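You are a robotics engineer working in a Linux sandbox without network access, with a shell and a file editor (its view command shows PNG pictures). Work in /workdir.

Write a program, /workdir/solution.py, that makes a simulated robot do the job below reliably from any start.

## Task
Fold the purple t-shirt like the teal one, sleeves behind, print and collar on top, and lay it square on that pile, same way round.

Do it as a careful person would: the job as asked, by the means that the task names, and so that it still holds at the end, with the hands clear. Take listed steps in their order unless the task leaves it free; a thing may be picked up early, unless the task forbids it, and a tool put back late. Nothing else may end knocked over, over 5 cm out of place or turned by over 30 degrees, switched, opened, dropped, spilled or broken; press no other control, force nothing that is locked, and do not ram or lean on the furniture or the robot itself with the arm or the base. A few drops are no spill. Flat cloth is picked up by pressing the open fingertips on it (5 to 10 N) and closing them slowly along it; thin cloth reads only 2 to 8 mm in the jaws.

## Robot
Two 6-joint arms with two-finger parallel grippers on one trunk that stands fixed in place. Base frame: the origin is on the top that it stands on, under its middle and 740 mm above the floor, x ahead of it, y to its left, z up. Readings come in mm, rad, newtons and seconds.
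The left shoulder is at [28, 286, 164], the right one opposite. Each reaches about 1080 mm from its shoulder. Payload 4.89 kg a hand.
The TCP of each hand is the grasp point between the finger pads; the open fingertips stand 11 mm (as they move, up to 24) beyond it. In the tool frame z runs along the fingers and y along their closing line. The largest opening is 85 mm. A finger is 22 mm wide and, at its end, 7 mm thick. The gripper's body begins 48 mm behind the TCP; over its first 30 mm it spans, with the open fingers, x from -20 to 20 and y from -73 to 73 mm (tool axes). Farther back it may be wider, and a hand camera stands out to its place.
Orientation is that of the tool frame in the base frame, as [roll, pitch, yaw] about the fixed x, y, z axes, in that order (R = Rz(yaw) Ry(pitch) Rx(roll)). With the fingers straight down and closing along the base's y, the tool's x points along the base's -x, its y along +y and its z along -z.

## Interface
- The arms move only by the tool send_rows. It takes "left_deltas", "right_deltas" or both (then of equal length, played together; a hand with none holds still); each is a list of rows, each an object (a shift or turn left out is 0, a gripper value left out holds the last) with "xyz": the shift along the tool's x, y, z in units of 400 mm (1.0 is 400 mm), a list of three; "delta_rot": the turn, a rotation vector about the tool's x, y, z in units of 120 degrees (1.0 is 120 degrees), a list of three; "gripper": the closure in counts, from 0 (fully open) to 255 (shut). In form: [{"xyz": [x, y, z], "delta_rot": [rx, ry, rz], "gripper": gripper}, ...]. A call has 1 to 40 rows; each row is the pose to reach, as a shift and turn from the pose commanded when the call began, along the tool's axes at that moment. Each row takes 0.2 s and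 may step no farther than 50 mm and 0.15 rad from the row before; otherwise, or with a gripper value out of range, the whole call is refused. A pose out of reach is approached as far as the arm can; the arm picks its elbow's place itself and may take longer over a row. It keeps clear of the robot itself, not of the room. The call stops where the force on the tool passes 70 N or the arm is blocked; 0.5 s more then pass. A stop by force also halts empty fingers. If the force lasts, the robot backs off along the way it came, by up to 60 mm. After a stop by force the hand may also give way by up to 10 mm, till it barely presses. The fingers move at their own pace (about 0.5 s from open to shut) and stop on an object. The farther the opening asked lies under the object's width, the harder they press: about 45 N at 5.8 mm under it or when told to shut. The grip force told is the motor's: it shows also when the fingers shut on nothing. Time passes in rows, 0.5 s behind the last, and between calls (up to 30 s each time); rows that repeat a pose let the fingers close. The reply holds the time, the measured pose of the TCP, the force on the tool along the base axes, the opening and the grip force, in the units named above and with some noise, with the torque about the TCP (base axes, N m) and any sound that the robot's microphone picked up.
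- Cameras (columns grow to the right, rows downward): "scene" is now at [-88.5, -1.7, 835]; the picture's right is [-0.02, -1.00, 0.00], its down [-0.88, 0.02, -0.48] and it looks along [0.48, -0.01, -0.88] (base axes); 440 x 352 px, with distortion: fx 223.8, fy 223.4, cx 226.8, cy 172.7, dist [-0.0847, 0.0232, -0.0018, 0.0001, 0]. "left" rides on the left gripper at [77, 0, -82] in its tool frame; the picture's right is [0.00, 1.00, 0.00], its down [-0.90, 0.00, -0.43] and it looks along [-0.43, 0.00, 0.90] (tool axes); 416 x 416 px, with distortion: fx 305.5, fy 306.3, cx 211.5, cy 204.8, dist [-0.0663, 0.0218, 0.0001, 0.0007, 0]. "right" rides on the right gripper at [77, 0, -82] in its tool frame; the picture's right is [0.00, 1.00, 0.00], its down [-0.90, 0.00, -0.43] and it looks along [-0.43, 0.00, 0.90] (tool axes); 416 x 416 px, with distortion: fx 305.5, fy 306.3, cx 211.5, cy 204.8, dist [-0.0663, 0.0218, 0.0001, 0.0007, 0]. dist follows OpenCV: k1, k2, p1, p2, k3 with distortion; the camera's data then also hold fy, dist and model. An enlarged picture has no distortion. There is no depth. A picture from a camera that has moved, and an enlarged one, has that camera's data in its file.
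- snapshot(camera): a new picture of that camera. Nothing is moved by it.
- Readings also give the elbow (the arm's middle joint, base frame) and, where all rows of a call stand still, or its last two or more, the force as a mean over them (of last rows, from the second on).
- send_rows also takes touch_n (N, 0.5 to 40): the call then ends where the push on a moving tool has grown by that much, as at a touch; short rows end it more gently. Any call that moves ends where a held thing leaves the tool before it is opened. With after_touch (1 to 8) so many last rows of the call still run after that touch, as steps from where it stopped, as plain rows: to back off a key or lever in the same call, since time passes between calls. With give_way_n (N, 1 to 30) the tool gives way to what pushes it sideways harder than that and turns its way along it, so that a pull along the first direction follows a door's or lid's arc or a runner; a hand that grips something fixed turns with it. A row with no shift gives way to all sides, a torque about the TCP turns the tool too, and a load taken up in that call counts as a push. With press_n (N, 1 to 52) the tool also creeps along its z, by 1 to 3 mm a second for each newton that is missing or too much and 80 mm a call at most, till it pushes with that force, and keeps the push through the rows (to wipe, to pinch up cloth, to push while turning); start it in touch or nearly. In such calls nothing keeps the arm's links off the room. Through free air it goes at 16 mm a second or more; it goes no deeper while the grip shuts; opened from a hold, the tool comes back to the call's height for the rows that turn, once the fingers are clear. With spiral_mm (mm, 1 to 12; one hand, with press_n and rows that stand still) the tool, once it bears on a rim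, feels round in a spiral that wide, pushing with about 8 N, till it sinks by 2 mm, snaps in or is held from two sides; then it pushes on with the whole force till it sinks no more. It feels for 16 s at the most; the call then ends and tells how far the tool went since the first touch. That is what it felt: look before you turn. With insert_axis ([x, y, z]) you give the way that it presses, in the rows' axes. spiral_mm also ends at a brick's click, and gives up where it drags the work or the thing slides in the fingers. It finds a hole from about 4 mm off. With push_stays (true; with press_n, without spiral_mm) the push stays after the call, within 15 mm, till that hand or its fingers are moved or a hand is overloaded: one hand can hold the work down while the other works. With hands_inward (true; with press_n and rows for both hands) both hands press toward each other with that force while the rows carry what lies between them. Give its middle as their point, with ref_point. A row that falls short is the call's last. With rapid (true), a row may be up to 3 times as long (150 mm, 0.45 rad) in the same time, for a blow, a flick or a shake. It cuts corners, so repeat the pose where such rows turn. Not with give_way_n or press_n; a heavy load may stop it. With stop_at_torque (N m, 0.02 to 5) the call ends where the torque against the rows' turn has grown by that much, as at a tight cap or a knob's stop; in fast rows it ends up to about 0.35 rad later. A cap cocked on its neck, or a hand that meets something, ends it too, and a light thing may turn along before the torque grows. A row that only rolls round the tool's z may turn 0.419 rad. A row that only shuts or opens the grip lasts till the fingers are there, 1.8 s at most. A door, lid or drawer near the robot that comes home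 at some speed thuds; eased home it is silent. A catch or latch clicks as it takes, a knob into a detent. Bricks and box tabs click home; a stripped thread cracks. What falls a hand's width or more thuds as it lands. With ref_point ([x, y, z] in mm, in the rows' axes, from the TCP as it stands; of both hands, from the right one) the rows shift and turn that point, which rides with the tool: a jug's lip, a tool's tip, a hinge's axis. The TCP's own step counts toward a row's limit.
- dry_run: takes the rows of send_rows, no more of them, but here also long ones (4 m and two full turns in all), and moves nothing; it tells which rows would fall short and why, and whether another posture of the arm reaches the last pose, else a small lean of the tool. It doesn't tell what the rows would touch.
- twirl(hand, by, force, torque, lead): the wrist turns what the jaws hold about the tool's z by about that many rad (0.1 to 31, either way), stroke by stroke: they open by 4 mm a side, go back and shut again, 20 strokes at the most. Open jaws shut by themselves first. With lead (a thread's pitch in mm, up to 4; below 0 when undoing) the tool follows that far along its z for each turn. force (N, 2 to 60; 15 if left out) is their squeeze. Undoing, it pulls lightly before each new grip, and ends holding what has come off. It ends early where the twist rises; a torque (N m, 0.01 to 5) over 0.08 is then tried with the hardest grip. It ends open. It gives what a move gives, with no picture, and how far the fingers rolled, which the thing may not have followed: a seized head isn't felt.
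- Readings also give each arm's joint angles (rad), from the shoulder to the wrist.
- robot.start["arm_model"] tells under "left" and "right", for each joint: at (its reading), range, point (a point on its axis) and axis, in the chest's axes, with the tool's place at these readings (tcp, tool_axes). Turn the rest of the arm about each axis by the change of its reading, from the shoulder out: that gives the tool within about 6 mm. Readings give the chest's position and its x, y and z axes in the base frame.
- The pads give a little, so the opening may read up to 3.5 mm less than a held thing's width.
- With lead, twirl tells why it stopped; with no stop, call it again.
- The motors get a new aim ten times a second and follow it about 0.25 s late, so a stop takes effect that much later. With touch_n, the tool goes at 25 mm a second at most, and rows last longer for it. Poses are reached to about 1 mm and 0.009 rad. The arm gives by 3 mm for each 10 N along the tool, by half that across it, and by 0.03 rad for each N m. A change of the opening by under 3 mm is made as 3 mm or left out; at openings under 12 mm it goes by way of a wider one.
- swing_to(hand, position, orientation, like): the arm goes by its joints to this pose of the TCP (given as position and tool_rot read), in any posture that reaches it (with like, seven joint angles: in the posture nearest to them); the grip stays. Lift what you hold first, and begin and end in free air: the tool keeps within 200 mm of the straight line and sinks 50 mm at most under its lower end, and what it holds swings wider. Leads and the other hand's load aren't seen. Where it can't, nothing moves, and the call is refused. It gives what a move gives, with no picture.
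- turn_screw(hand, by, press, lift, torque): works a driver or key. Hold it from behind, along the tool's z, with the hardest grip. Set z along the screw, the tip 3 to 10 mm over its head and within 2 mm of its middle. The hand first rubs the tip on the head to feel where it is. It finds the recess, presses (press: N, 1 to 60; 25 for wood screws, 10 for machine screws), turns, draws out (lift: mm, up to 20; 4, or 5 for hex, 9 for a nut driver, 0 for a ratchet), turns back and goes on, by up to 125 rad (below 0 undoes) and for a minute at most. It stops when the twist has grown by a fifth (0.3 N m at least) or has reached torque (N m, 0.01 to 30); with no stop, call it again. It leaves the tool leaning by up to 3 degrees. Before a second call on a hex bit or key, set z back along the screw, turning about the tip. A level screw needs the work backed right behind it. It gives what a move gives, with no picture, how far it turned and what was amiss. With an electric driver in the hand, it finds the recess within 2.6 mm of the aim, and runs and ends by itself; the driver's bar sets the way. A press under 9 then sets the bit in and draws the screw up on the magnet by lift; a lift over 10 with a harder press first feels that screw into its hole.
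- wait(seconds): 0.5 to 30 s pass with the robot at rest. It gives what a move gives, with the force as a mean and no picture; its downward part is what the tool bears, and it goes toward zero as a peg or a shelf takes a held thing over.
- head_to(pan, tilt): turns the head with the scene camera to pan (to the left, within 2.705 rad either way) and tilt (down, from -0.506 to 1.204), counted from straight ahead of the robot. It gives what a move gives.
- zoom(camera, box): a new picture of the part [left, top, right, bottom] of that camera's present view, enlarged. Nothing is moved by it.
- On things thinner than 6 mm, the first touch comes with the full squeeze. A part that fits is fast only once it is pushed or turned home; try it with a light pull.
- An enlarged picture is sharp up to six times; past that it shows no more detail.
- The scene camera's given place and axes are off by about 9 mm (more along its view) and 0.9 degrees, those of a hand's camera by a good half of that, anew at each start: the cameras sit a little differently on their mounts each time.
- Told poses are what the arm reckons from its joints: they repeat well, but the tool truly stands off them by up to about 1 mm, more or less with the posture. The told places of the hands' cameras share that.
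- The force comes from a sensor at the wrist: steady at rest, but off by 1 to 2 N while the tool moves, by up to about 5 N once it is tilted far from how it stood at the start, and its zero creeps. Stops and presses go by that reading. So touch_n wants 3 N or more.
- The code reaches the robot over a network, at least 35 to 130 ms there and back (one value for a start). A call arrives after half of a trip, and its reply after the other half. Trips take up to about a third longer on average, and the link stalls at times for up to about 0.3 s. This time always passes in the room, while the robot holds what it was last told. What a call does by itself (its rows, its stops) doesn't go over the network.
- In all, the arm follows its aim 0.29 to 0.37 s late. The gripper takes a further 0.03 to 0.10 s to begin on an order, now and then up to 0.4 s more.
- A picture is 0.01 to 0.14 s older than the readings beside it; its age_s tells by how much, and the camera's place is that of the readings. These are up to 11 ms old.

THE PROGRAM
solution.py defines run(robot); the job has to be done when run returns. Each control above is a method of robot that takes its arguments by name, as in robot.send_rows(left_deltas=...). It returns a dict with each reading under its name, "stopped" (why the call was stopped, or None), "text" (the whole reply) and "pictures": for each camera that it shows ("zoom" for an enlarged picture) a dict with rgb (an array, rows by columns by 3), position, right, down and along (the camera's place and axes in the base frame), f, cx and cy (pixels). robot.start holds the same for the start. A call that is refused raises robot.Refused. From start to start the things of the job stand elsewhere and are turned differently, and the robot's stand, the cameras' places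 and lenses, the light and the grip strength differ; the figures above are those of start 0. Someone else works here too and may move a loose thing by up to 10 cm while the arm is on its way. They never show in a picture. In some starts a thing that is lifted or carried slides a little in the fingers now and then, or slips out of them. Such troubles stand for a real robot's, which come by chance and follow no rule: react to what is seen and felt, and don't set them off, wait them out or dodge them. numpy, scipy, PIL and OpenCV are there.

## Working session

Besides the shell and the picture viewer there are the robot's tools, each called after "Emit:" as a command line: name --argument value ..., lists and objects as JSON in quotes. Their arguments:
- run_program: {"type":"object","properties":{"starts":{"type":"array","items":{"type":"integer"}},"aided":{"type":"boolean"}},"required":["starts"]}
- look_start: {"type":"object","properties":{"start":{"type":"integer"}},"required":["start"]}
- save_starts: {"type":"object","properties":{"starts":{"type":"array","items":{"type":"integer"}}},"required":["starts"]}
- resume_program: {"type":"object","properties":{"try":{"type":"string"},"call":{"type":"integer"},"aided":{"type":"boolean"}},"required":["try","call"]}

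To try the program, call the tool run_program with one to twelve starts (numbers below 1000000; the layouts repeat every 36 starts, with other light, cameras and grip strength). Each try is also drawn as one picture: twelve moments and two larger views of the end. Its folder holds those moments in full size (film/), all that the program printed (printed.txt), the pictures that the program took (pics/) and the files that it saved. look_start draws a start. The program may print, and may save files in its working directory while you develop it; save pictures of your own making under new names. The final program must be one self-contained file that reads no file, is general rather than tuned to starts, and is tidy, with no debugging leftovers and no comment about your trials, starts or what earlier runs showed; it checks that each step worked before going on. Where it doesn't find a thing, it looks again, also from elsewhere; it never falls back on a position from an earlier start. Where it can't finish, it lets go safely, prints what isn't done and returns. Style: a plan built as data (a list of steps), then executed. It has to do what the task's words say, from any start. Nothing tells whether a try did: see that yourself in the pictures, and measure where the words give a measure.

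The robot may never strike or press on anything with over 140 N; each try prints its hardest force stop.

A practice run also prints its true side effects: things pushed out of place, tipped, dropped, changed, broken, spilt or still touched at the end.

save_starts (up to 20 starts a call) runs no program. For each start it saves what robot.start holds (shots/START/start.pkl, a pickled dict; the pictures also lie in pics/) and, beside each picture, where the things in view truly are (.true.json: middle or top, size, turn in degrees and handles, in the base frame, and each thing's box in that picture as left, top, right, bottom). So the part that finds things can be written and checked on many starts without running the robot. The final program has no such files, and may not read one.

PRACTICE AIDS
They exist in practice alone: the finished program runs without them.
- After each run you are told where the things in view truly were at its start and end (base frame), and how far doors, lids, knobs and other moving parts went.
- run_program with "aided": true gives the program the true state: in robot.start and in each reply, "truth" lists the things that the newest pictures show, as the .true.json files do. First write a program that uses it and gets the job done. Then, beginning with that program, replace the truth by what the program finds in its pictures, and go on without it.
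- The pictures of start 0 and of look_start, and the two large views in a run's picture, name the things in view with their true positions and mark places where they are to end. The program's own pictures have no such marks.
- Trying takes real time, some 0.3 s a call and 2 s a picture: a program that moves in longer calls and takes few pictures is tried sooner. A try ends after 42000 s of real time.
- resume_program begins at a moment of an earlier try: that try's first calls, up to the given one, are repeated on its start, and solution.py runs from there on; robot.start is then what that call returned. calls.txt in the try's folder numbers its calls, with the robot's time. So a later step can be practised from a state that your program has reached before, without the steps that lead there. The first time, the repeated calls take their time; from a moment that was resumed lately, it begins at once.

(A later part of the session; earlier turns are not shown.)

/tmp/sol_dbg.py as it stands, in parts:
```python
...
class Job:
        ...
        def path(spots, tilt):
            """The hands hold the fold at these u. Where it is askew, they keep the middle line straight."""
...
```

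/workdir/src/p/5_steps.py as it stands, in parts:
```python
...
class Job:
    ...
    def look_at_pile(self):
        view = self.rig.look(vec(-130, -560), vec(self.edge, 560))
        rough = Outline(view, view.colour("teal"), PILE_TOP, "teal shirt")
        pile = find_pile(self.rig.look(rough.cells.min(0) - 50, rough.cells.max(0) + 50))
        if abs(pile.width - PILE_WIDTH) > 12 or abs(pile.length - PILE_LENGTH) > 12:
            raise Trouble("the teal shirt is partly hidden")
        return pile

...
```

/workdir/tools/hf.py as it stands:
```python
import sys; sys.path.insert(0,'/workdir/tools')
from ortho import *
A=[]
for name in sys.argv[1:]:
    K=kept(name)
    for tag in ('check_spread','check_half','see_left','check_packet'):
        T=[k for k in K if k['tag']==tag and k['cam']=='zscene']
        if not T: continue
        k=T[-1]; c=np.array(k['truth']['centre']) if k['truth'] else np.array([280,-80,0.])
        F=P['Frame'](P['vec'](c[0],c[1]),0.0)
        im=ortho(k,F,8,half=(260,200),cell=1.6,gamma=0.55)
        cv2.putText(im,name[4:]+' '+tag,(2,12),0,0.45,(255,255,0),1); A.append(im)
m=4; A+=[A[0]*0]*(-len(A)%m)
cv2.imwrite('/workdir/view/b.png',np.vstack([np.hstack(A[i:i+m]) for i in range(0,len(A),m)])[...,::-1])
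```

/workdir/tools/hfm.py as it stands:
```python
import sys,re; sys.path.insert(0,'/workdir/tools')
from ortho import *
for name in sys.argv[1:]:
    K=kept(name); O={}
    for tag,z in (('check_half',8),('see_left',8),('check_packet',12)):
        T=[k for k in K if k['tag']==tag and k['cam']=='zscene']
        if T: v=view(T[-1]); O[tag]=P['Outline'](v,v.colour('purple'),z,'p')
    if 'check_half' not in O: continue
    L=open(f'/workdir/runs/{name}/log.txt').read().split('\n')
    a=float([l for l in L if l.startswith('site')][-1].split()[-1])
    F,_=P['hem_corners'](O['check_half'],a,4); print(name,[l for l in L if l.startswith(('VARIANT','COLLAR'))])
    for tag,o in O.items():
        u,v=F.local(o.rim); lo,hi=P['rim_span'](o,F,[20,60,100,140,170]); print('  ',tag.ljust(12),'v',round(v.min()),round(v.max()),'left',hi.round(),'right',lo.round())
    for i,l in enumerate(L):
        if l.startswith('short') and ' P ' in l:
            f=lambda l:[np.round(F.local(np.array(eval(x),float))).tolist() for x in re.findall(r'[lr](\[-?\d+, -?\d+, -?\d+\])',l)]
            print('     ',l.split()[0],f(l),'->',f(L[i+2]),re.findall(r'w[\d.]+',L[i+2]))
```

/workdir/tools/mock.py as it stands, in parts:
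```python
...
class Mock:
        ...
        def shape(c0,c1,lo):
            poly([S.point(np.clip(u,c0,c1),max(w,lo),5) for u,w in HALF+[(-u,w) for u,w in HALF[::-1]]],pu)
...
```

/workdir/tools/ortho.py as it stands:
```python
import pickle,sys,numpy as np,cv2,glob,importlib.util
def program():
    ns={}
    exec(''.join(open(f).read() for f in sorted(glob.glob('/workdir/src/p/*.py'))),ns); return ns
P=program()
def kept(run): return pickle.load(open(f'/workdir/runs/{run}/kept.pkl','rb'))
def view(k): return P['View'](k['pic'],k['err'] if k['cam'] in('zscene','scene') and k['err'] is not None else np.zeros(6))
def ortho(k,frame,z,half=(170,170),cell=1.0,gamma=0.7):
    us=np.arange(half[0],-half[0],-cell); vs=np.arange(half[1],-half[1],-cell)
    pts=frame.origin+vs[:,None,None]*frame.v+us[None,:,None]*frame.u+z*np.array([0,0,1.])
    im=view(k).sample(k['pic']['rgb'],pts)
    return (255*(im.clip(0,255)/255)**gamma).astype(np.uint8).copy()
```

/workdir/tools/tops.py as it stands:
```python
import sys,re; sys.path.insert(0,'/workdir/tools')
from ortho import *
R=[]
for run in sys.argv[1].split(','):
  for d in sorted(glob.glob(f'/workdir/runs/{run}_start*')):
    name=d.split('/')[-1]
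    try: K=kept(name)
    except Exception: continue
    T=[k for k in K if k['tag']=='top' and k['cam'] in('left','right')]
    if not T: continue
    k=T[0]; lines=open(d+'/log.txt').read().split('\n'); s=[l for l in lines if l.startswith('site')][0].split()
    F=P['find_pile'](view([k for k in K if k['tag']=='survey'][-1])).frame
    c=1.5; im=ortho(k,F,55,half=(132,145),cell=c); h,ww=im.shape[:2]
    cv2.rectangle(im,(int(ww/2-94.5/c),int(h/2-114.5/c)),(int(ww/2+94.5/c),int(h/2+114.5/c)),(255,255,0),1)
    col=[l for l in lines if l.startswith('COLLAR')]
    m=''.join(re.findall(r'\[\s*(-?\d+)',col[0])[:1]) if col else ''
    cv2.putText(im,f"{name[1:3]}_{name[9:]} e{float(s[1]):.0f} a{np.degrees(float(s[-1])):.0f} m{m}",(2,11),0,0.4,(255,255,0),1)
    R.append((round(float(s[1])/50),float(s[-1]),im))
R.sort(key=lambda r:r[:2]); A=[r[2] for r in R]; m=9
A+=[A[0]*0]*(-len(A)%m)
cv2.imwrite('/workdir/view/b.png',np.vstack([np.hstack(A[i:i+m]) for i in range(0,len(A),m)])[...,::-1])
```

Emit:
run_program --starts '[32,68,104,15,87,29,101,74,7,79,84,85]' --aided true

```text
start 32: the program ran to its end; ended at 271 s after 122 calls; force stops 0; side effects: purple tee is still touched; picture: runs/037_start32/film.png
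truly, at the start (base frame, mm): purple t-shirt middle [179.0, -66.0, 24.0], its own corners (two of the hem, then the upper outer ends) [[206.0, -53.0, 1.0], [182.0, -46.0, 1.0], [136.0, -99.0, 1.0], [178.0, 16.0, 7.0]], the middle of its top edge [191.0, -126.0, 10.0], 23% lying open
truly, at the end (base frame, mm): purple t-shirt middle [3.0, 212.0, 59.0], its own corners (two of the hem, then the upper outer ends) [[-84.0, 193.0, 53.0], [-89.0, 274.0, 59.0], [-73.0, 264.0, 45.0], [-56.0, 116.0, 1.0]], the middle of its top edge [-79.0, 201.0, 37.0], 26% lying open; folded teal t-shirt middle [37.0, 217.0, 31.0], turned 94.0 degrees; folded yellow t-shirt middle [37.0, 212.0, 10.0], turned 91.0 degrees
Cap('time cap')

start 68: the program ran to its end; ended at 272 s after 115 calls; force stops 0; side effects: none; picture: runs/037_start68/film.png
truly, at the start (base frame, mm): purple t-shirt middle [179.0, -66.0, 24.0], its own corners (two of the hem, then the upper outer ends) [[206.0, -53.0, 1.0], [182.0, -46.0, 1.0], [136.0, -99.0, 1.0], [178.0, 16.0, 7.0]], the middle of its top edge [191.0, -126.0, 10.0], 23% lying open
truly, at the end (base frame, mm): purple t-shirt middle [5.0, 203.0, 57.0], its own corners (two of the hem, then the upper outer ends) [[-78.0, 173.0, 52.0], [-91.0, 236.0, 66.0], [-64.0, 263.0, 44.0], [-62.0, 108.0, 1.0]], the middle of its top edge [-83.0, 195.0, 37.0], 26% lying open; folded teal t-shirt middle [37.0, 217.0, 31.0], turned 94.0 degrees; folded yellow t-shirt middle [37.0, 212.0, 10.0], turned 91.0 degrees
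Cap('time cap')

start 104: the program ran to its end; ended at 271 s after 113 calls; force stops 0; side effects: none; picture: runs/037_start104/film.png
truly, at the start (base frame, mm): purple t-shirt middle [179.0, -66.0, 24.0], its own corners (two of the hem, then the upper outer ends) [[206.0, -53.0, 1.0], [182.0, -46.0, 1.0], [136.0, -99.0, 1.0], [178.0, 16.0, 7.0]], the middle of its top edge [191.0, -126.0, 10.0], 23% lying open
truly, at the end (base frame, mm): purple t-shirt middle [0.0, 206.0, 60.0], its own corners (two of the hem, then the upper outer ends) [[-70.0, 156.0, 43.0], [-81.0, 203.0, 70.0], [-78.0, 282.0, 12.0], [-63.0, 122.0, 16.0]], the middle of its top edge [-83.0, 216.0, 30.0], 25% lying open
Cap('time cap')

start 15: the program ran to its end; ended at 188 s after 113 calls; force stops 0; side effects: none; picture: runs/037_start15/film.png
truly, at the start (base frame, mm): purple t-shirt middle [229.0, -34.0, 24.0], its own corners (two of the hem, then the upper outer ends) [[259.0, -28.0, 1.0], [237.0, -15.0, 1.0], [179.0, -56.0, 1.0], [248.0, 46.0, 7.0]], the middle of its top edge [227.0, -95.0, 10.0], 23% lying open
truly, at the end (base frame, mm): purple t-shirt middle [223.0, 227.0, 58.0], its own corners (two of the hem, then the upper outer ends) [[199.0, 218.0, 43.0], [138.0, 230.0, 43.0], [224.0, 263.0, 42.0], [189.0, 188.0, 42.0]], the middle of its top edge [102.0, 243.0, 43.0], 27% lying open
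The purple t-shirt lies folded on the pile.

start 87: the program ran to its end; ended at 183 s after 108 calls; force stops 0; side effects: none; picture: runs/037_start87/film.png
truly, at the start (base frame, mm): purple t-shirt middle [229.0, -34.0, 24.0], its own corners (two of the hem, then the upper outer ends) [[259.0, -28.0, 1.0], [237.0, -15.0, 1.0], [179.0, -56.0, 1.0], [248.0, 46.0, 7.0]], the middle of its top edge [227.0, -95.0, 10.0], 23% lying open
truly, at the end (base frame, mm): purple t-shirt middle [223.0, 227.0, 57.0], its own corners (two of the hem, then the upper outer ends) [[183.0, 236.0, 49.0], [158.0, 264.0, 43.0], [220.0, 207.0, 63.0], [190.0, 175.0, 43.0]], the middle of its top edge [104.0, 251.0, 45.0], 28% lying open
The purple t-shirt lies folded on the pile.

start 29: the program ran to its end; ended at 179 s after 107 calls; force stops 0; side effects: none; picture: runs/037_start29/film.png
truly, at the start (base frame, mm): purple t-shirt middle [156.0, -90.0, 24.0], its own corners (two of the hem, then the upper outer ends) [[185.0, -80.0, 1.0], [162.0, -70.0, 1.0], [110.0, -118.0, 1.0], [164.0, -8.0, 7.0]], the middle of its top edge [162.0, -151.0, 10.0], 23% lying open; folded teal t-shirt middle [241.0, 245.0, 31.0], turned 91.0 degrees; folded yellow t-shirt middle [243.0, 242.0, 10.0], turned 89.0 degrees
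truly, at the end (base frame, mm): purple t-shirt middle [257.0, 242.0, 57.0], its own corners (two of the hem, then the upper outer ends) [[245.0, 226.0, 43.0], [167.0, 285.0, 56.0], [267.0, 288.0, 43.0], [225.0, 182.0, 43.0]], the middle of its top edge [134.0, 263.0, 43.0], 29% lying open
The purple t-shirt lies folded on the pile.

start 101: the program ran to its end; ended at 186 s after 110 calls; force stops 0; side effects: none; picture: runs/037_start101/film.png
truly, at the start (base frame, mm): purple t-shirt middle [156.0, -90.0, 24.0], its own corners (two of the hem, then the upper outer ends) [[185.0, -80.0, 1.0], [162.0, -70.0, 1.0], [110.0, -118.0, 1.0], [164.0, -8.0, 7.0]], the middle of its top edge [162.0, -151.0, 10.0], 23% lying open; folded teal t-shirt middle [241.0, 245.0, 31.0], turned 91.0 degrees; folded yellow t-shirt middle [243.0, 242.0, 10.0], turned 89.0 degrees
truly, at the end (base frame, mm): purple t-shirt middle [251.0, 233.0, 51.0], its own corners (two of the hem, then the upper outer ends) [[191.0, 229.0, 43.0], [178.0, 253.0, 55.0], [242.0, 227.0, 44.0], [209.0, 150.0, 21.0]], the middle of its top edge [128.0, 267.0, 43.0], 31% lying open
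The purple t-shirt lies folded on the pile.

start 74: the program ran to its end; ended at 192 s after 110 calls; force stops 0; side effects: none; picture: runs/037_start74/film.png
truly, at the start (base frame, mm): purple t-shirt middle [257.0, -36.0, 24.0], its own corners (two of the hem, then the upper outer ends) [[288.0, -38.0, 1.0], [270.0, -20.0, 1.0], [203.0, -45.0, 1.0], [295.0, 37.0, 7.0]], the middle of its top edge [240.0, -95.0, 10.0], 23% lying open
truly, at the end (base frame, mm): purple t-shirt middle [136.0, 219.0, 58.0], its own corners (two of the hem, then the upper outer ends) [[65.0, 168.0, 48.0], [54.0, 221.0, 54.0], [103.0, 240.0, 42.0], [181.0, 163.0, 42.0]], the middle of its top edge [19.0, 184.0, 43.0], 26% lying open
The purple t-shirt lies folded on the pile.

start 7: the program ran to its end; ended at 270 s after 157 calls; force stops 0; side effects: none; picture: runs/037_start7/film.png
truly, at the start (base frame, mm): purple t-shirt middle [233.0, -93.0, 24.0], its own corners (two of the hem, then the upper outer ends) [[260.0, -79.0, 1.0], [236.0, -72.0, 1.0], [190.0, -126.0, 1.0], [231.0, -10.0, 7.0]], the middle of its top edge [246.0, -152.0, 10.0], 23% lying open
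truly, at the end (base frame, mm): purple t-shirt middle [191.0, -83.0, 23.0], its own corners (two of the hem, then the upper outer ends) [[160.0, 151.0, 47.0], [137.0, 73.0, 52.0], [176.0, -248.0, 1.0], [270.0, -33.0, 1.0]], the middle of its top edge [230.0, -261.0, 7.0], 39% lying open; folded teal t-shirt middle [201.0, 115.0, 31.0], turned 82.0 degrees; folded yellow t-shirt middle [202.0, 116.0, 10.0], turned 81.0 degrees
Could not see the left side folded: the left side is not folded in.
Could not see the hem folded up: the fold is not where it should be.
Could not lay it on its face: something is in the fingers' way.
Not done: lay it on its face; see it lie face down; see it lie spread; fold up the hem; see the hem folded up; fold in the left side; see the left side folded; fold in the right side; see the packet's size; lay it on the pile; see it lie square, print up.

start 79: the program ran to its end; ended at 243 s after 144 calls; force stops 0; side effects: none; picture: runs/037_start79/film.png
truly, at the start (base frame, mm): purple t-shirt middle [233.0, -93.0, 24.0], its own corners (two of the hem, then the upper outer ends) [[260.0, -79.0, 1.0], [236.0, -72.0, 1.0], [190.0, -126.0, 1.0], [231.0, -10.0, 7.0]], the middle of its top edge [246.0, -152.0, 10.0], 23% lying open; folded teal t-shirt middle [202.0, 119.0, 31.0], turned 83.0 degrees; folded yellow t-shirt middle [204.0, 122.0, 10.0], turned 80.0 degrees
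truly, at the end (base frame, mm): purple t-shirt middle [205.0, -38.0, 33.0], its own corners (two of the hem, then the upper outer ends) [[203.0, -264.0, 29.0], [249.0, -160.0, 2.0], [307.0, 126.0, 44.0], [263.0, -10.0, 1.0]], the middle of its top edge [187.0, 135.0, 76.0], 36% lying open
Could not see the left side folded: the left side is not folded in.
Could not see the hem folded up: the fold is not where it should be.
Could not see the hem lie flat: the shirt has no straight end.
Not done: see the hem lie flat; lay it on its face; see it lie face down; see it lie spread; fold up the hem; see the hem folded up; fold in the left side; see the left side folded; fold in the right side; see the packet's size; lay it on the pile; see it lie square, print up.

start 84: the program ran to its end; ended at 177 s after 111 calls; force stops 0; side effects: none; picture: runs/037_start84/film.png
truly, at the start (base frame, mm): purple t-shirt middle [270.0, -157.0, 24.0], its own corners (two of the hem, then the upper outer ends) [[299.0, -148.0, 1.0], [276.0, -137.0, 1.0], [222.0, -182.0, 1.0], [282.0, -75.0, 7.0]], the middle of its top edge [272.0, -217.0, 10.0], 23% lying open; folded teal t-shirt middle [207.0, 218.0, 31.0], turned 71.0 degrees; folded yellow t-shirt middle [209.0, 212.0, 10.0], turned 69.0 degrees
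truly, at the end (base frame, mm): purple t-shirt middle [215.0, 212.0, 57.0], its own corners (two of the hem, then the upper outer ends) [[144.0, 206.0, 43.0], [153.0, 276.0, 46.0], [194.0, 206.0, 43.0], [225.0, 155.0, 43.0]], the middle of its top edge [104.0, 260.0, 43.0], 28% lying open
The purple t-shirt lies folded on the pile.

start 85: the program ran to its end; ended at 103 s after 67 calls; force stops 0; side effects: none; picture: runs/037_start85/film.png
truly, at the start (base frame, mm): purple t-shirt middle [236.0, -50.0, 24.0], its own corners (two of the hem, then the upper outer ends) [[262.0, -34.0, 1.0], [237.0, -29.0, 1.0], [197.0, -88.0, 1.0], [225.0, 32.0, 7.0]], the middle of its top edge [256.0, -107.0, 10.0], 23% lying open; folded teal t-shirt middle [198.0, 222.0, 31.0], turned 95.0 degrees; folded yellow t-shirt middle [198.0, 215.0, 10.0], turned 93.0 degrees
truly, at the end (base frame, mm): purple t-shirt middle [338.0, -105.0, 6.0], its own corners (two of the hem, then the upper outer ends) [[386.0, -254.0, 39.0], [160.0, -72.0, 5.0], [435.0, 129.0, 10.0], [413.0, -296.0, 3.0]], the middle of its top edge [471.0, -101.0, -40.0], 63% lying open
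Could not fold up the hem: the cloth slipped out of the left hand.
Could not see it lie spread: the shirt has no straight end.
Could not see the hem lie flat: the shirt has no straight end.
Not done: see the hem lie flat; lay it on its face; see it lie face down; see it lie spread; fold up the hem; see the hem folded up; fold in the left side; see the left side folded; fold in the right side; see the packet's size; lay it on the pile; see it lie square, print up.
```

```bash
cd /workdir; sed -i "s/('check_spread','check_half','see_left','check_packet')/('check_spread','check_half','check_left_flap','check_packet')/; s/k=T\[-1\]; c=/k=T[min(1,len(T)-1)]; c=/" tools/hf.py && python3 tools/tops.py 037 && python3 -c "
import cv2
im=cv2.imread('view/b.png'); w=im.shape[1]//9
cv2.imwrite('view/c.png',cv2.resize(im[:,:7*w],None,fx=1.3,fy=1.3,interpolation=cv2.INTER_CUBIC))"; python3 tools/hf.py 037_start32 037_start68 037_start104 037_start7 037_start79; grep -v -e dry: runs/037_start68/log.txt | grep -A40 "^halve" | cut -c1-170 | sed 's/np.float64//g'; grep -v -e dry: runs/037_start85/log.txt | grep -A3 "^halve" | cut -c1-150
```

```text
halve send_rows 15  t 98.8 real 1494  l[84, 60, 70] w41.0 r[97, -199, 73] w40.6
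halve send_rows 3  t 101.3 real 1518  l[85, 59, 27] w41.0 r[94, -201, 30] w40.6
halve send_rows 6 P t 109.1 real 1779  l[85, 59, 26] w2.7 r[94, -202, 27] w3.1
WAYS [('l', (0.5, 10), [-0.0, 1.0], [0.0, 0.0], (-0.8)), ('r', (0.5, 10), [0.0, -1.0], [0.0, -0.13], (-0.3))]
halve send_rows 17  t 113.3 real 1914  l[204, 62, 104] w2.7 r[208, -198, 106] w2.7
COLLAR 249 [  0. 283.] edge 348.0
halve send_rows 5  t 115.2 real 1965  l[310, 62, 45] w2.7 r[314, -196, 41] w2.7
halve send_rows 4  t 117.0 real 2000  l[336, 63, 129] w24.2 r[340, -194, 126] w24.2
check_half send_rows 13  t 120.4 real 2003  l[480, 494, 300] w24.2 r[561, -168, 376] w24.2
fold_left_flap send_rows 12  t 124.5 real 2009  l[225, 98, 73] w35.5
fold_left_flap send_rows 3  t 127.0 real 2032  l[226, 97, 30] w35.5
fold_left_flap send_rows 6 P t 129.7 real 2128  l[226, 97, 30] w3.9
WAYS [('l', (0.5, 13), [-1.0, -0.0], [0.0, 0.0], (-0.4))]
fold_left_flap send_rows 8  t 132.1 real 2223  l[226, -58, 39] w3.9
fold_left_flap send_rows 4  t 134.0 real 2265  l[226, -84, 124] w24.2
check_left_flap send_rows 15  t 137.8 real 2268  l[483, 494, 301] w24.2
fold_right_flap send_rows 10  t 141.3 real 2274  r[233, -281, 73] w35.9
fold_right_flap send_rows 3  t 143.8 real 2282  r[233, -282, 31] w35.9
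fold_right_flap send_rows 6 P t 150.8 real 2418  r[233, -282, 27] w2.7
WAYS [('r', (0.5, 13), [-1.0, -0.0], [-0.13, -0.0], (-0.1))]
fold_right_flap send_rows 8  t 153.2 real 2476  r[224, -46, 49] w2.7
fold_right_flap send_rows 4  t 154.9 real 2510  r[224, -20, 133] w24.2
check_packet send_rows 10  t 157.7 real 2512  r[560, -169, 376] w24.2
stack send_rows 16  t 245.6 real 2670  l[137, -75, 79] w46.0
stack send_rows 3  t 248.1 real 2686  l[137, -76, 37] w46.0
stack send_rows 6 P t 251.7 real 2777  l[138, -76, 29] w3.5
WAYS [('l', (0, 0.45, 0.6, 0.6), [-0.0, 1.0], [0.0, 0.0], (5.4))]
stack send_rows 9  t 254.3 real 2876  l[236, -74, 342] w3.1
stack send_rows 14  t 258.2 real 2999  l[-101, 190, 328] w3.1
stack send_rows 16  t 262.2 real 3147  l[126, 225, 80] w3.1
stack send_rows 2  t 263.6 real 3209  l[141, 227, 79] w3.1
stack send_rows 4  t 265.4 real 3254  l[172, 230, 163] w28.1
check_pile send_rows 12  t 268.6 real 3257  l[481, 493, 300] w28.1
check_pile send_rows 11  t 271.9 real 3262  l[109, 216, 399] w85.0 r[480, -495, 299] w85.0
!! check_pile Cap('time cap')
Traceback (most recent call last):
  File "solution.py", line 1694, in run
    try: _run(spy)
         ~~~~^^^^^
  File "solution.py", line 1598, in run
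    step.action(job)
    ~~~~~~~~~~~^^^^^
  File "solution.py", line 1669, in g
    with suppress(Trouble): top_views(job)
                            ~~~~~~~~~^^^^^
  File "solution.py", line 1652, in top_views
    if not rig.hindrances({hand:(P,q),OTHER[hand]:(vec(560,300*SIDE[OTHER[hand]],380),None)}):
           ~~~~~~~~~~~~~~^^^^^^^^^^^^^^^^^^^^^^^^^^^^^^^^^^^^^^^^^^^^^^^^^^^^^^^^^^^^^^^^^^^^
halve send_rows 14  t 83.8 real 1191  l[113, 48, 71] w40.9 r[104, -203, 72] w40.3
halve send_rows 3  t 86.2 real 1210  l[113, 48, 29] w40.9 r[101, -206, 29] w40.3
halve send_rows 6 P t 93.6 real 1426  l[114, 48, 27] w7.6 r[102, -205, 27] w3.2
WAYS [('l', (0.5, 10), [0.1, 1.0], [0.0, 0.0], np.float64(-0.8)), ('r', (0.5, 10), [-0.1, -1.0], [-0.01, -0.13], np.float64(-0.3))]
halve send_rows 15  t 94.8 real 1469 stopped in row 4 (left hand): the held thing left the tool; the commanded pose is now the measured one l[130, 47,
   MISS [('left', [315.0, 33.0, 107.0]), ('right', [296.0, -219.0, 108.0])] clock: 94.8 | left_position: [130.0, 47.0, 122.7] | left_tool_rot: [-3.138
!! halve Trouble('the cloth slipped out of the left hand')
halve send_rows 5  t 97.4 real 1554  l[362, 34, 122] w0.0 r[348, -215, 124] w3.2
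halve send_rows 1  t 99.2 real 1616  l[362, 34, 100] w0.0 r[349, -215, 100] w3.2
halve send_rows 4  t 100.8 real 1648  l[362, 35, 190] w40.0 r[349, -215, 190] w40.3
check_spread send_rows 8  t 103.1 real 1651  l[560, 170, 380] w40.0 r[561, -170, 380] w40.3
!! check_spread Trouble('the shirt has no straight end')
!! check_hem Trouble('the shirt has no straight end')
```

View /workdir/view/c.png

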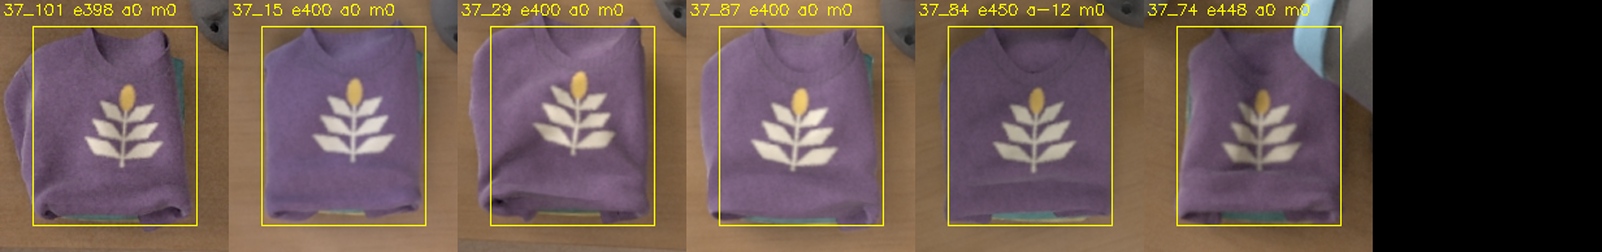

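View /workdir/view/b.png

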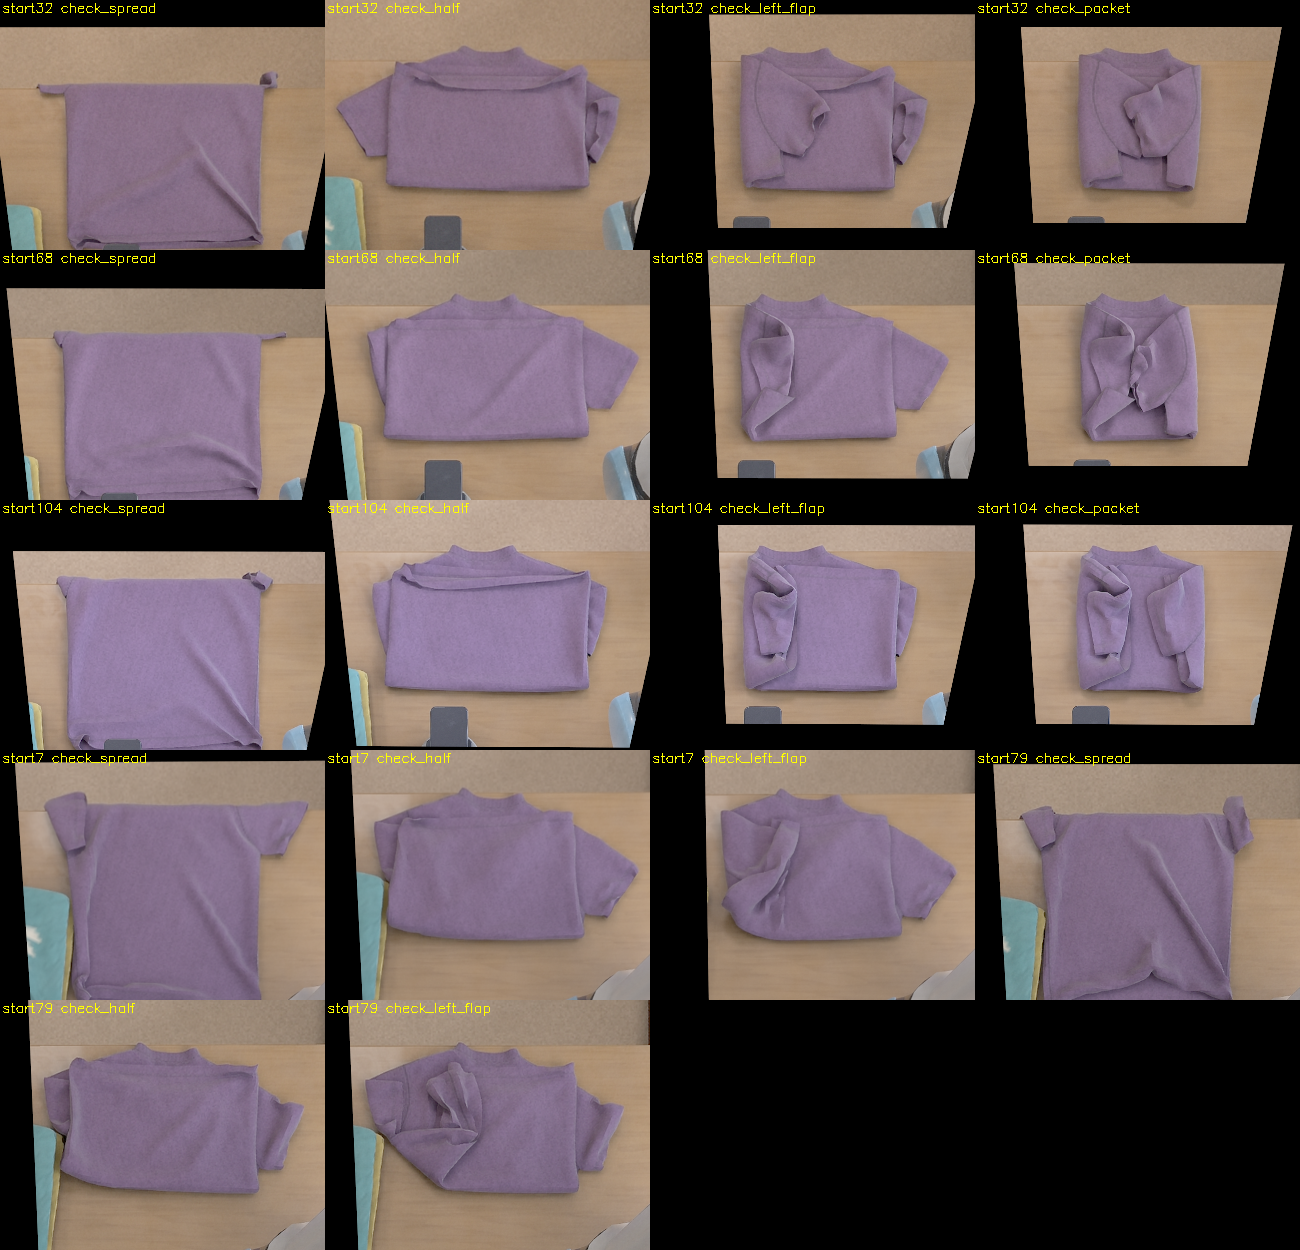

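```bash
cd /workdir; python3 tools/hf.py 037_start101 037_start29 037_start87 037_start15 037_start74; sed -i "s/'see_left'/'check_left_flap'/; s/l.startswith('short')/l.startswith('fold_')/; s/('VARIANT','COLLAR')/('COLLAR',)/" tools/hfm.py; python3 tools/hfm.py 037_start101 037_start29 037_start87 037_start15 037_start74 037_start84 037_start32 037_start68 037_start104; for s in 101 29 87 15 74 84; do grep WAYS runs/037_start$s/log.txt | tail -1 | sed 's/np.float64//g'; done; cat > /tmp/e32.py <<'E'
import sys; sys.path.insert(0,'/workdir/tools')
from ortho import *
A=[]
for name in ('037_start32','037_start68','037_start104'):
    K=kept(name); F=P['find_pile'](view([k for k in K if k['tag']=='survey'][-1])).frame
    for k in [k for k in K if k['tag'] in('check_pile',)][-2:]:
        c=1.3; im=ortho(k,F,55,half=(140,165),cell=c); h,w=im.shape[:2]
        cv2.rectangle(im,(int(w/2-94.5/c),int(h/2-114.5/c)),(int(w/2+94.5/c),int(h/2+114.5/c)),(255,255,0),1); cv2.putText(im,name[9:]+k['cam'],(2,12),0,0.45,(255,255,0),1); A.append(im)
cv2.imwrite('/workdir/view/c.png',np.hstack(A)[...,::-1])
E
python3 /tmp/e32.py
```

```text
037_start101 ['COLLAR 304 [  0. 312.] edge 398.0']
   check_half   v -5 226 left [162. 176. 190. 202. 172.] right [-165. -165. -171. -175. -166.]
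   check_left_flap v -4 225 left [99. 99. 99. 99. 98.] right [-155. -156. -164. -169. -159.]
   check_packet v -6 221 left [92. 91. 93. 94. 94.] right [-95. -96. -98. -98. -99.]
      fold_left_flap [[176.0, 95.0]] -> [[-1.0, 95.0]] ['w4.0']
      fold_right_flap [[-149.0, 96.0]] -> [[-26.0, 94.0]] ['w4.3']
037_start29 ['COLLAR 308 [  0. 318.] edge 400.0']
   check_half   v -6 237 left [163. 180. 196. 208. 173.] right [-167. -167. -168. -171. -170.]
   check_left_flap v -6 235 left [ 97.  99. 101. 100. 100.] right [-158. -159. -163. -165. -165.]
   check_packet v -8 231 left [88. 92. 92. 94. 92.] right [-97. -99. -97. -98. -97.]
      fold_left_flap [[181.0, 95.0]] -> [[-5.0, 95.0]] ['w3.6']
      fold_right_flap [[-150.0, 96.0]] -> [[-19.0, 92.0]] ['w3.6']
037_start87 ['COLLAR 302 [  0. 319.] edge 400.0']
   check_half   v -6 225 left [163. 190. 202. 200. 158.] right [-161. -163. -162. -165. -167.]
   check_left_flap v -6 222 left [109. 114. 114. 115. 115.] right [-159. -160. -162. -163. -166.]
   check_packet v -7 220 left [100. 104. 105. 106. 106.] right [-89. -90. -89. -91. -91.]
      fold_left_flap [[175.0, 96.0]] -> [[-1.0, 94.0]] ['w3.6']
      fold_right_flap [[-149.0, 94.0]] -> [[-8.0, 92.0]] ['w4.0']
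037_start15 ['COLLAR 307 [  0. 316.] edge 400.0']
   check_half   v -6 232 left [164. 178. 192. 199. 171.] right [-166. -165. -172. -177. -183.]
   check_left_flap v -5 231 left [92. 97. 98. 99. 98.] right [-157. -158. -168. -173. -178.]
   check_packet v -7 229 left [84. 90. 90. 90. 89.] right [ -97.  -99.  -99.  -99. -100.]
      fold_left_flap [[168.0, 95.0]] -> [[6.0, 95.0]] ['w3.5']
      fold_right_flap [[-153.0, 94.0]] -> [[-23.0, 91.0]] ['w3.8']
037_start74 ['COLLAR 329 [  0. 331.] edge 448.0']
   check_half   v -6 230 left [167. 206. 225. 235. 172.] right [-162. -212. -238. -222. -168.]
   check_left_flap v -5 228 left [87. 90. 92. 93. 92.] right [-159. -212. -239. -221. -165.]
   check_packet v -9 224 left [82. 87. 87. 87. 87.] right [-98. -96. -95. -96. -96.]
      fold_left_flap [[198.0, 95.0]] -> [[-19.0, 95.0]] ['w2.3']
      fold_right_flap [[-223.0, 96.0]] -> [[28.0, 92.0]] ['w3.2']
037_start84 ['COLLAR 352 [  0. 350.] edge 450.0']
   check_half   v -7 227 left [165. 207. 227. 229. 160.] right [-159. -205. -225. -226. -154.]
   check_left_flap v -7 226 left [88. 93. 95. 95. 95.] right [-157. -205. -225. -225. -154.]
   check_packet v -8 222 left [81. 85. 89. 89. 90.] right [-102. -103. -103. -102. -101.]
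      fold_left_flap [[212.0, 95.0]] -> [[-29.0, 94.0]] ['w2.7']
      fold_right_flap [[-209.0, 99.0]] -> [[13.0, 95.0]] ['w3.1']
037_start32 ['COLLAR 239 [  0. 276.] edge 350.0']
   check_half   v -7 225 left [164. 204. 230. 230. 176.] right [-161. -185. -202. -208. -163.]
   check_left_flap v -6 222 left [88. 90. 92. 92. 91.] right [-155. -183. -201. -206. -161.]
   check_packet v -7 220 left [80. 85. 86. 86. 85.] right [-103. -105. -108. -107. -107.]
      fold_left_flap [[213.0, 95.0]] -> [[-30.0, 94.0]] ['w3.2']
      fold_right_flap [[-186.0, 94.0]] -> [[6.0, 95.0]] ['w3.6']
037_start68 ['COLLAR 249 [  0. 283.] edge 348.0']
   check_half   v -5 230 left [163. 165. 179. 185. 187.] right [-166. -210. -234. -238. -182.]
   check_left_flap v -5 230 left [92. 90. 92. 93. 90.] right [-157. -205. -231. -228. -173.]
   check_packet v -7 227 left [85. 84. 84. 86. 82.] right [-100. -100.  -99.  -96.  -92.]
      fold_left_flap [[164.0, 96.0]] -> [[9.0, 95.0]] ['w3.9']
      fold_right_flap [[-215.0, 101.0]] -> [[21.0, 93.0]] ['w2.7']
037_start104 ['COLLAR 255 [  0. 280.] edge 350.0']
   check_half   v -7 228 left [162. 164. 177. 184. 178.] right [-165. -172. -185. -189. -184.]
   check_left_flap v -5 228 left [89. 91. 91. 92. 91.] right [-154. -164. -177. -183. -176.]
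   check_packet v -9 225 left [78. 82. 84. 83. 80.] right [-120. -121. -120. -120. -118.]
      fold_left_flap [[162.0, 95.0]] -> [[10.0, 95.0]] ['w4.0']
      fold_right_flap [[-164.0, 96.0]] -> [[-16.0, 93.0]] ['w2.9']
WAYS [('l', (66, 0.9, 0.6, 0.6), [0.0, 1.0], [0.0, 0.0], (1.1)), ('r', (66, 0.45, 0.9, 0.6), [-0.0, -1.0], [0.0, 0.0], (0.0))]
WAYS [('l', (66, 0.9, 0.6, 0.6), [0.0, 1.0], [0.0, 0.0], (1.2)), ('r', (66, 0.45, 0.9, 0.6), [-0.0, -1.0], [0.0, 0.0], (0.0))]
WAYS [('l', (66, 0.9, 0.6, 0.6), [0.0, 1.0], [0.0, 0.0], (1.7)), ('r', (66, 0.0, 1.2, 0.6), [-0.0, -1.0], [0.0, 0.13], (0.2))]
WAYS [('l', (66, 0.9, 0.6, 0.6), [0.0, 1.0], [0.0, 0.0], (1.7)), ('r', (66, 0.45, 0.9, 0.6), [-0.0, -1.0], [0.0, 0.0], (0.0))]
WAYS [('l', (66, 0.9, 0.9, 0.6), [-0.1, 1.0], [-0.02, 0.13], (1.2)), ('r', (66, 0.45, 1.2, 0.6), [0.1, -1.0], [-0.02, 0.13], (1.0))]
WAYS [('l', (66, 0.45, 0.9, 0.6), [0.2, 1.0], [0.0, 0.0], (0.9)), ('r', (66, 0.0, 0.6, 0.6), [-0.2, -1.0], [0.02, 0.13], (-0.2))]
```

View /workdir/view/b.png

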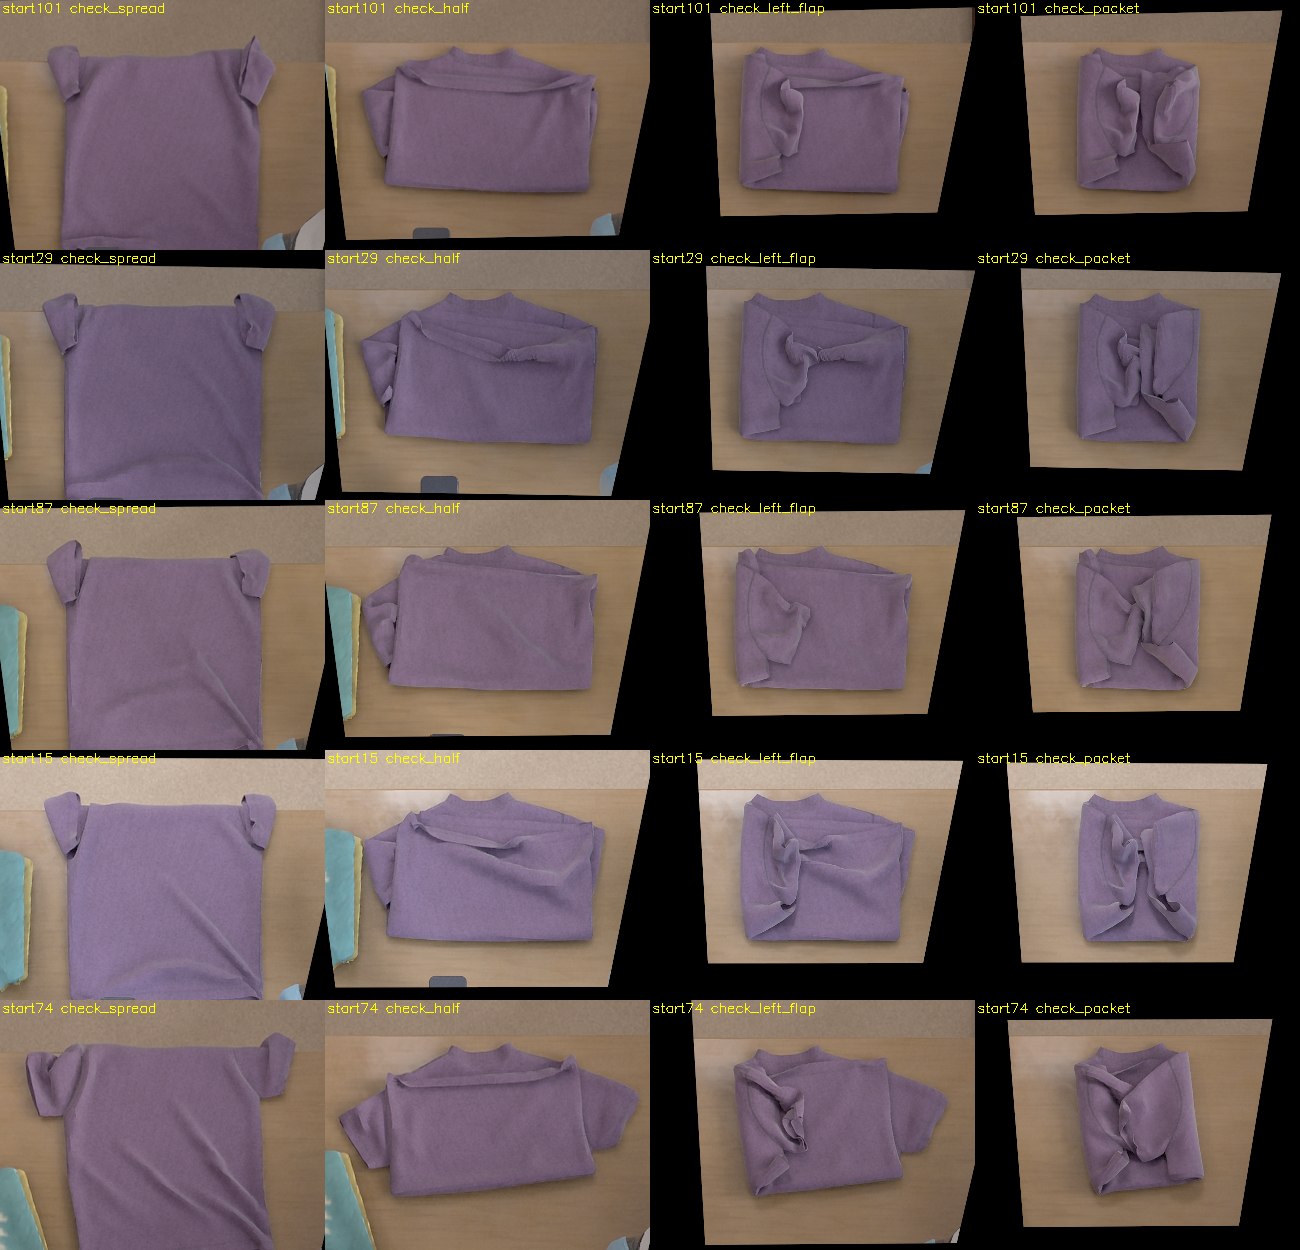

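View /workdir/view/c.png

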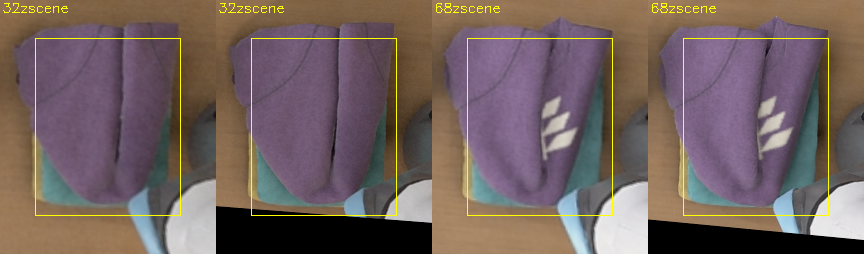

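```bash
cd /workdir; ls; ls src src/p src/p_old13; wc -l src/p/*.py src/p_old13/*.py; cat tools/mk.sh
```

```text
__pycache__
exp
kept.pkl
log.txt
pics
runs
shots
solution.py
src
start0
tools
view
src:
dev.py
final_030.py
final_032.py
final_033.py
p
p_old1
p_old10
p_old11
p_old12
p_old13
p_old2
p_old3
p_old4
p_old5
p_old6
p_old7
p_old8
p_old9
wrap.py

src/p:
0_base.py
1_find.py
2_shape.py
3_rig.py
4_moves.py
5_steps.py
6_plan.py

src/p_old13:
0_base.py
1_find.py
2_shape.py
3_rig.py
4_moves.py
5_steps.py
6_plan.py
   262 src/p/0_base.py
   148 src/p/1_find.py
   152 src/p/2_shape.py
   206 src/p/3_rig.py
   163 src/p/4_moves.py
   612 src/p/5_steps.py
    67 src/p/6_plan.py
   262 src/p_old13/0_base.py
   148 src/p_old13/1_find.py
   142 src/p_old13/2_shape.py
   206 src/p_old13/3_rig.py
   162 src/p_old13/4_moves.py
   552 src/p_old13/5_steps.py
    51 src/p_old13/6_plan.py
  3133 total
#!/bin/bash
cd /workdir
if [ "$1" = final ]; then cat src/p/*.py > solution.py; else cat src/p/*.py src/wrap.py exp/$1.py > solution.py; fi
python3 -m py_compile solution.py; wc -l solution.py; date
```

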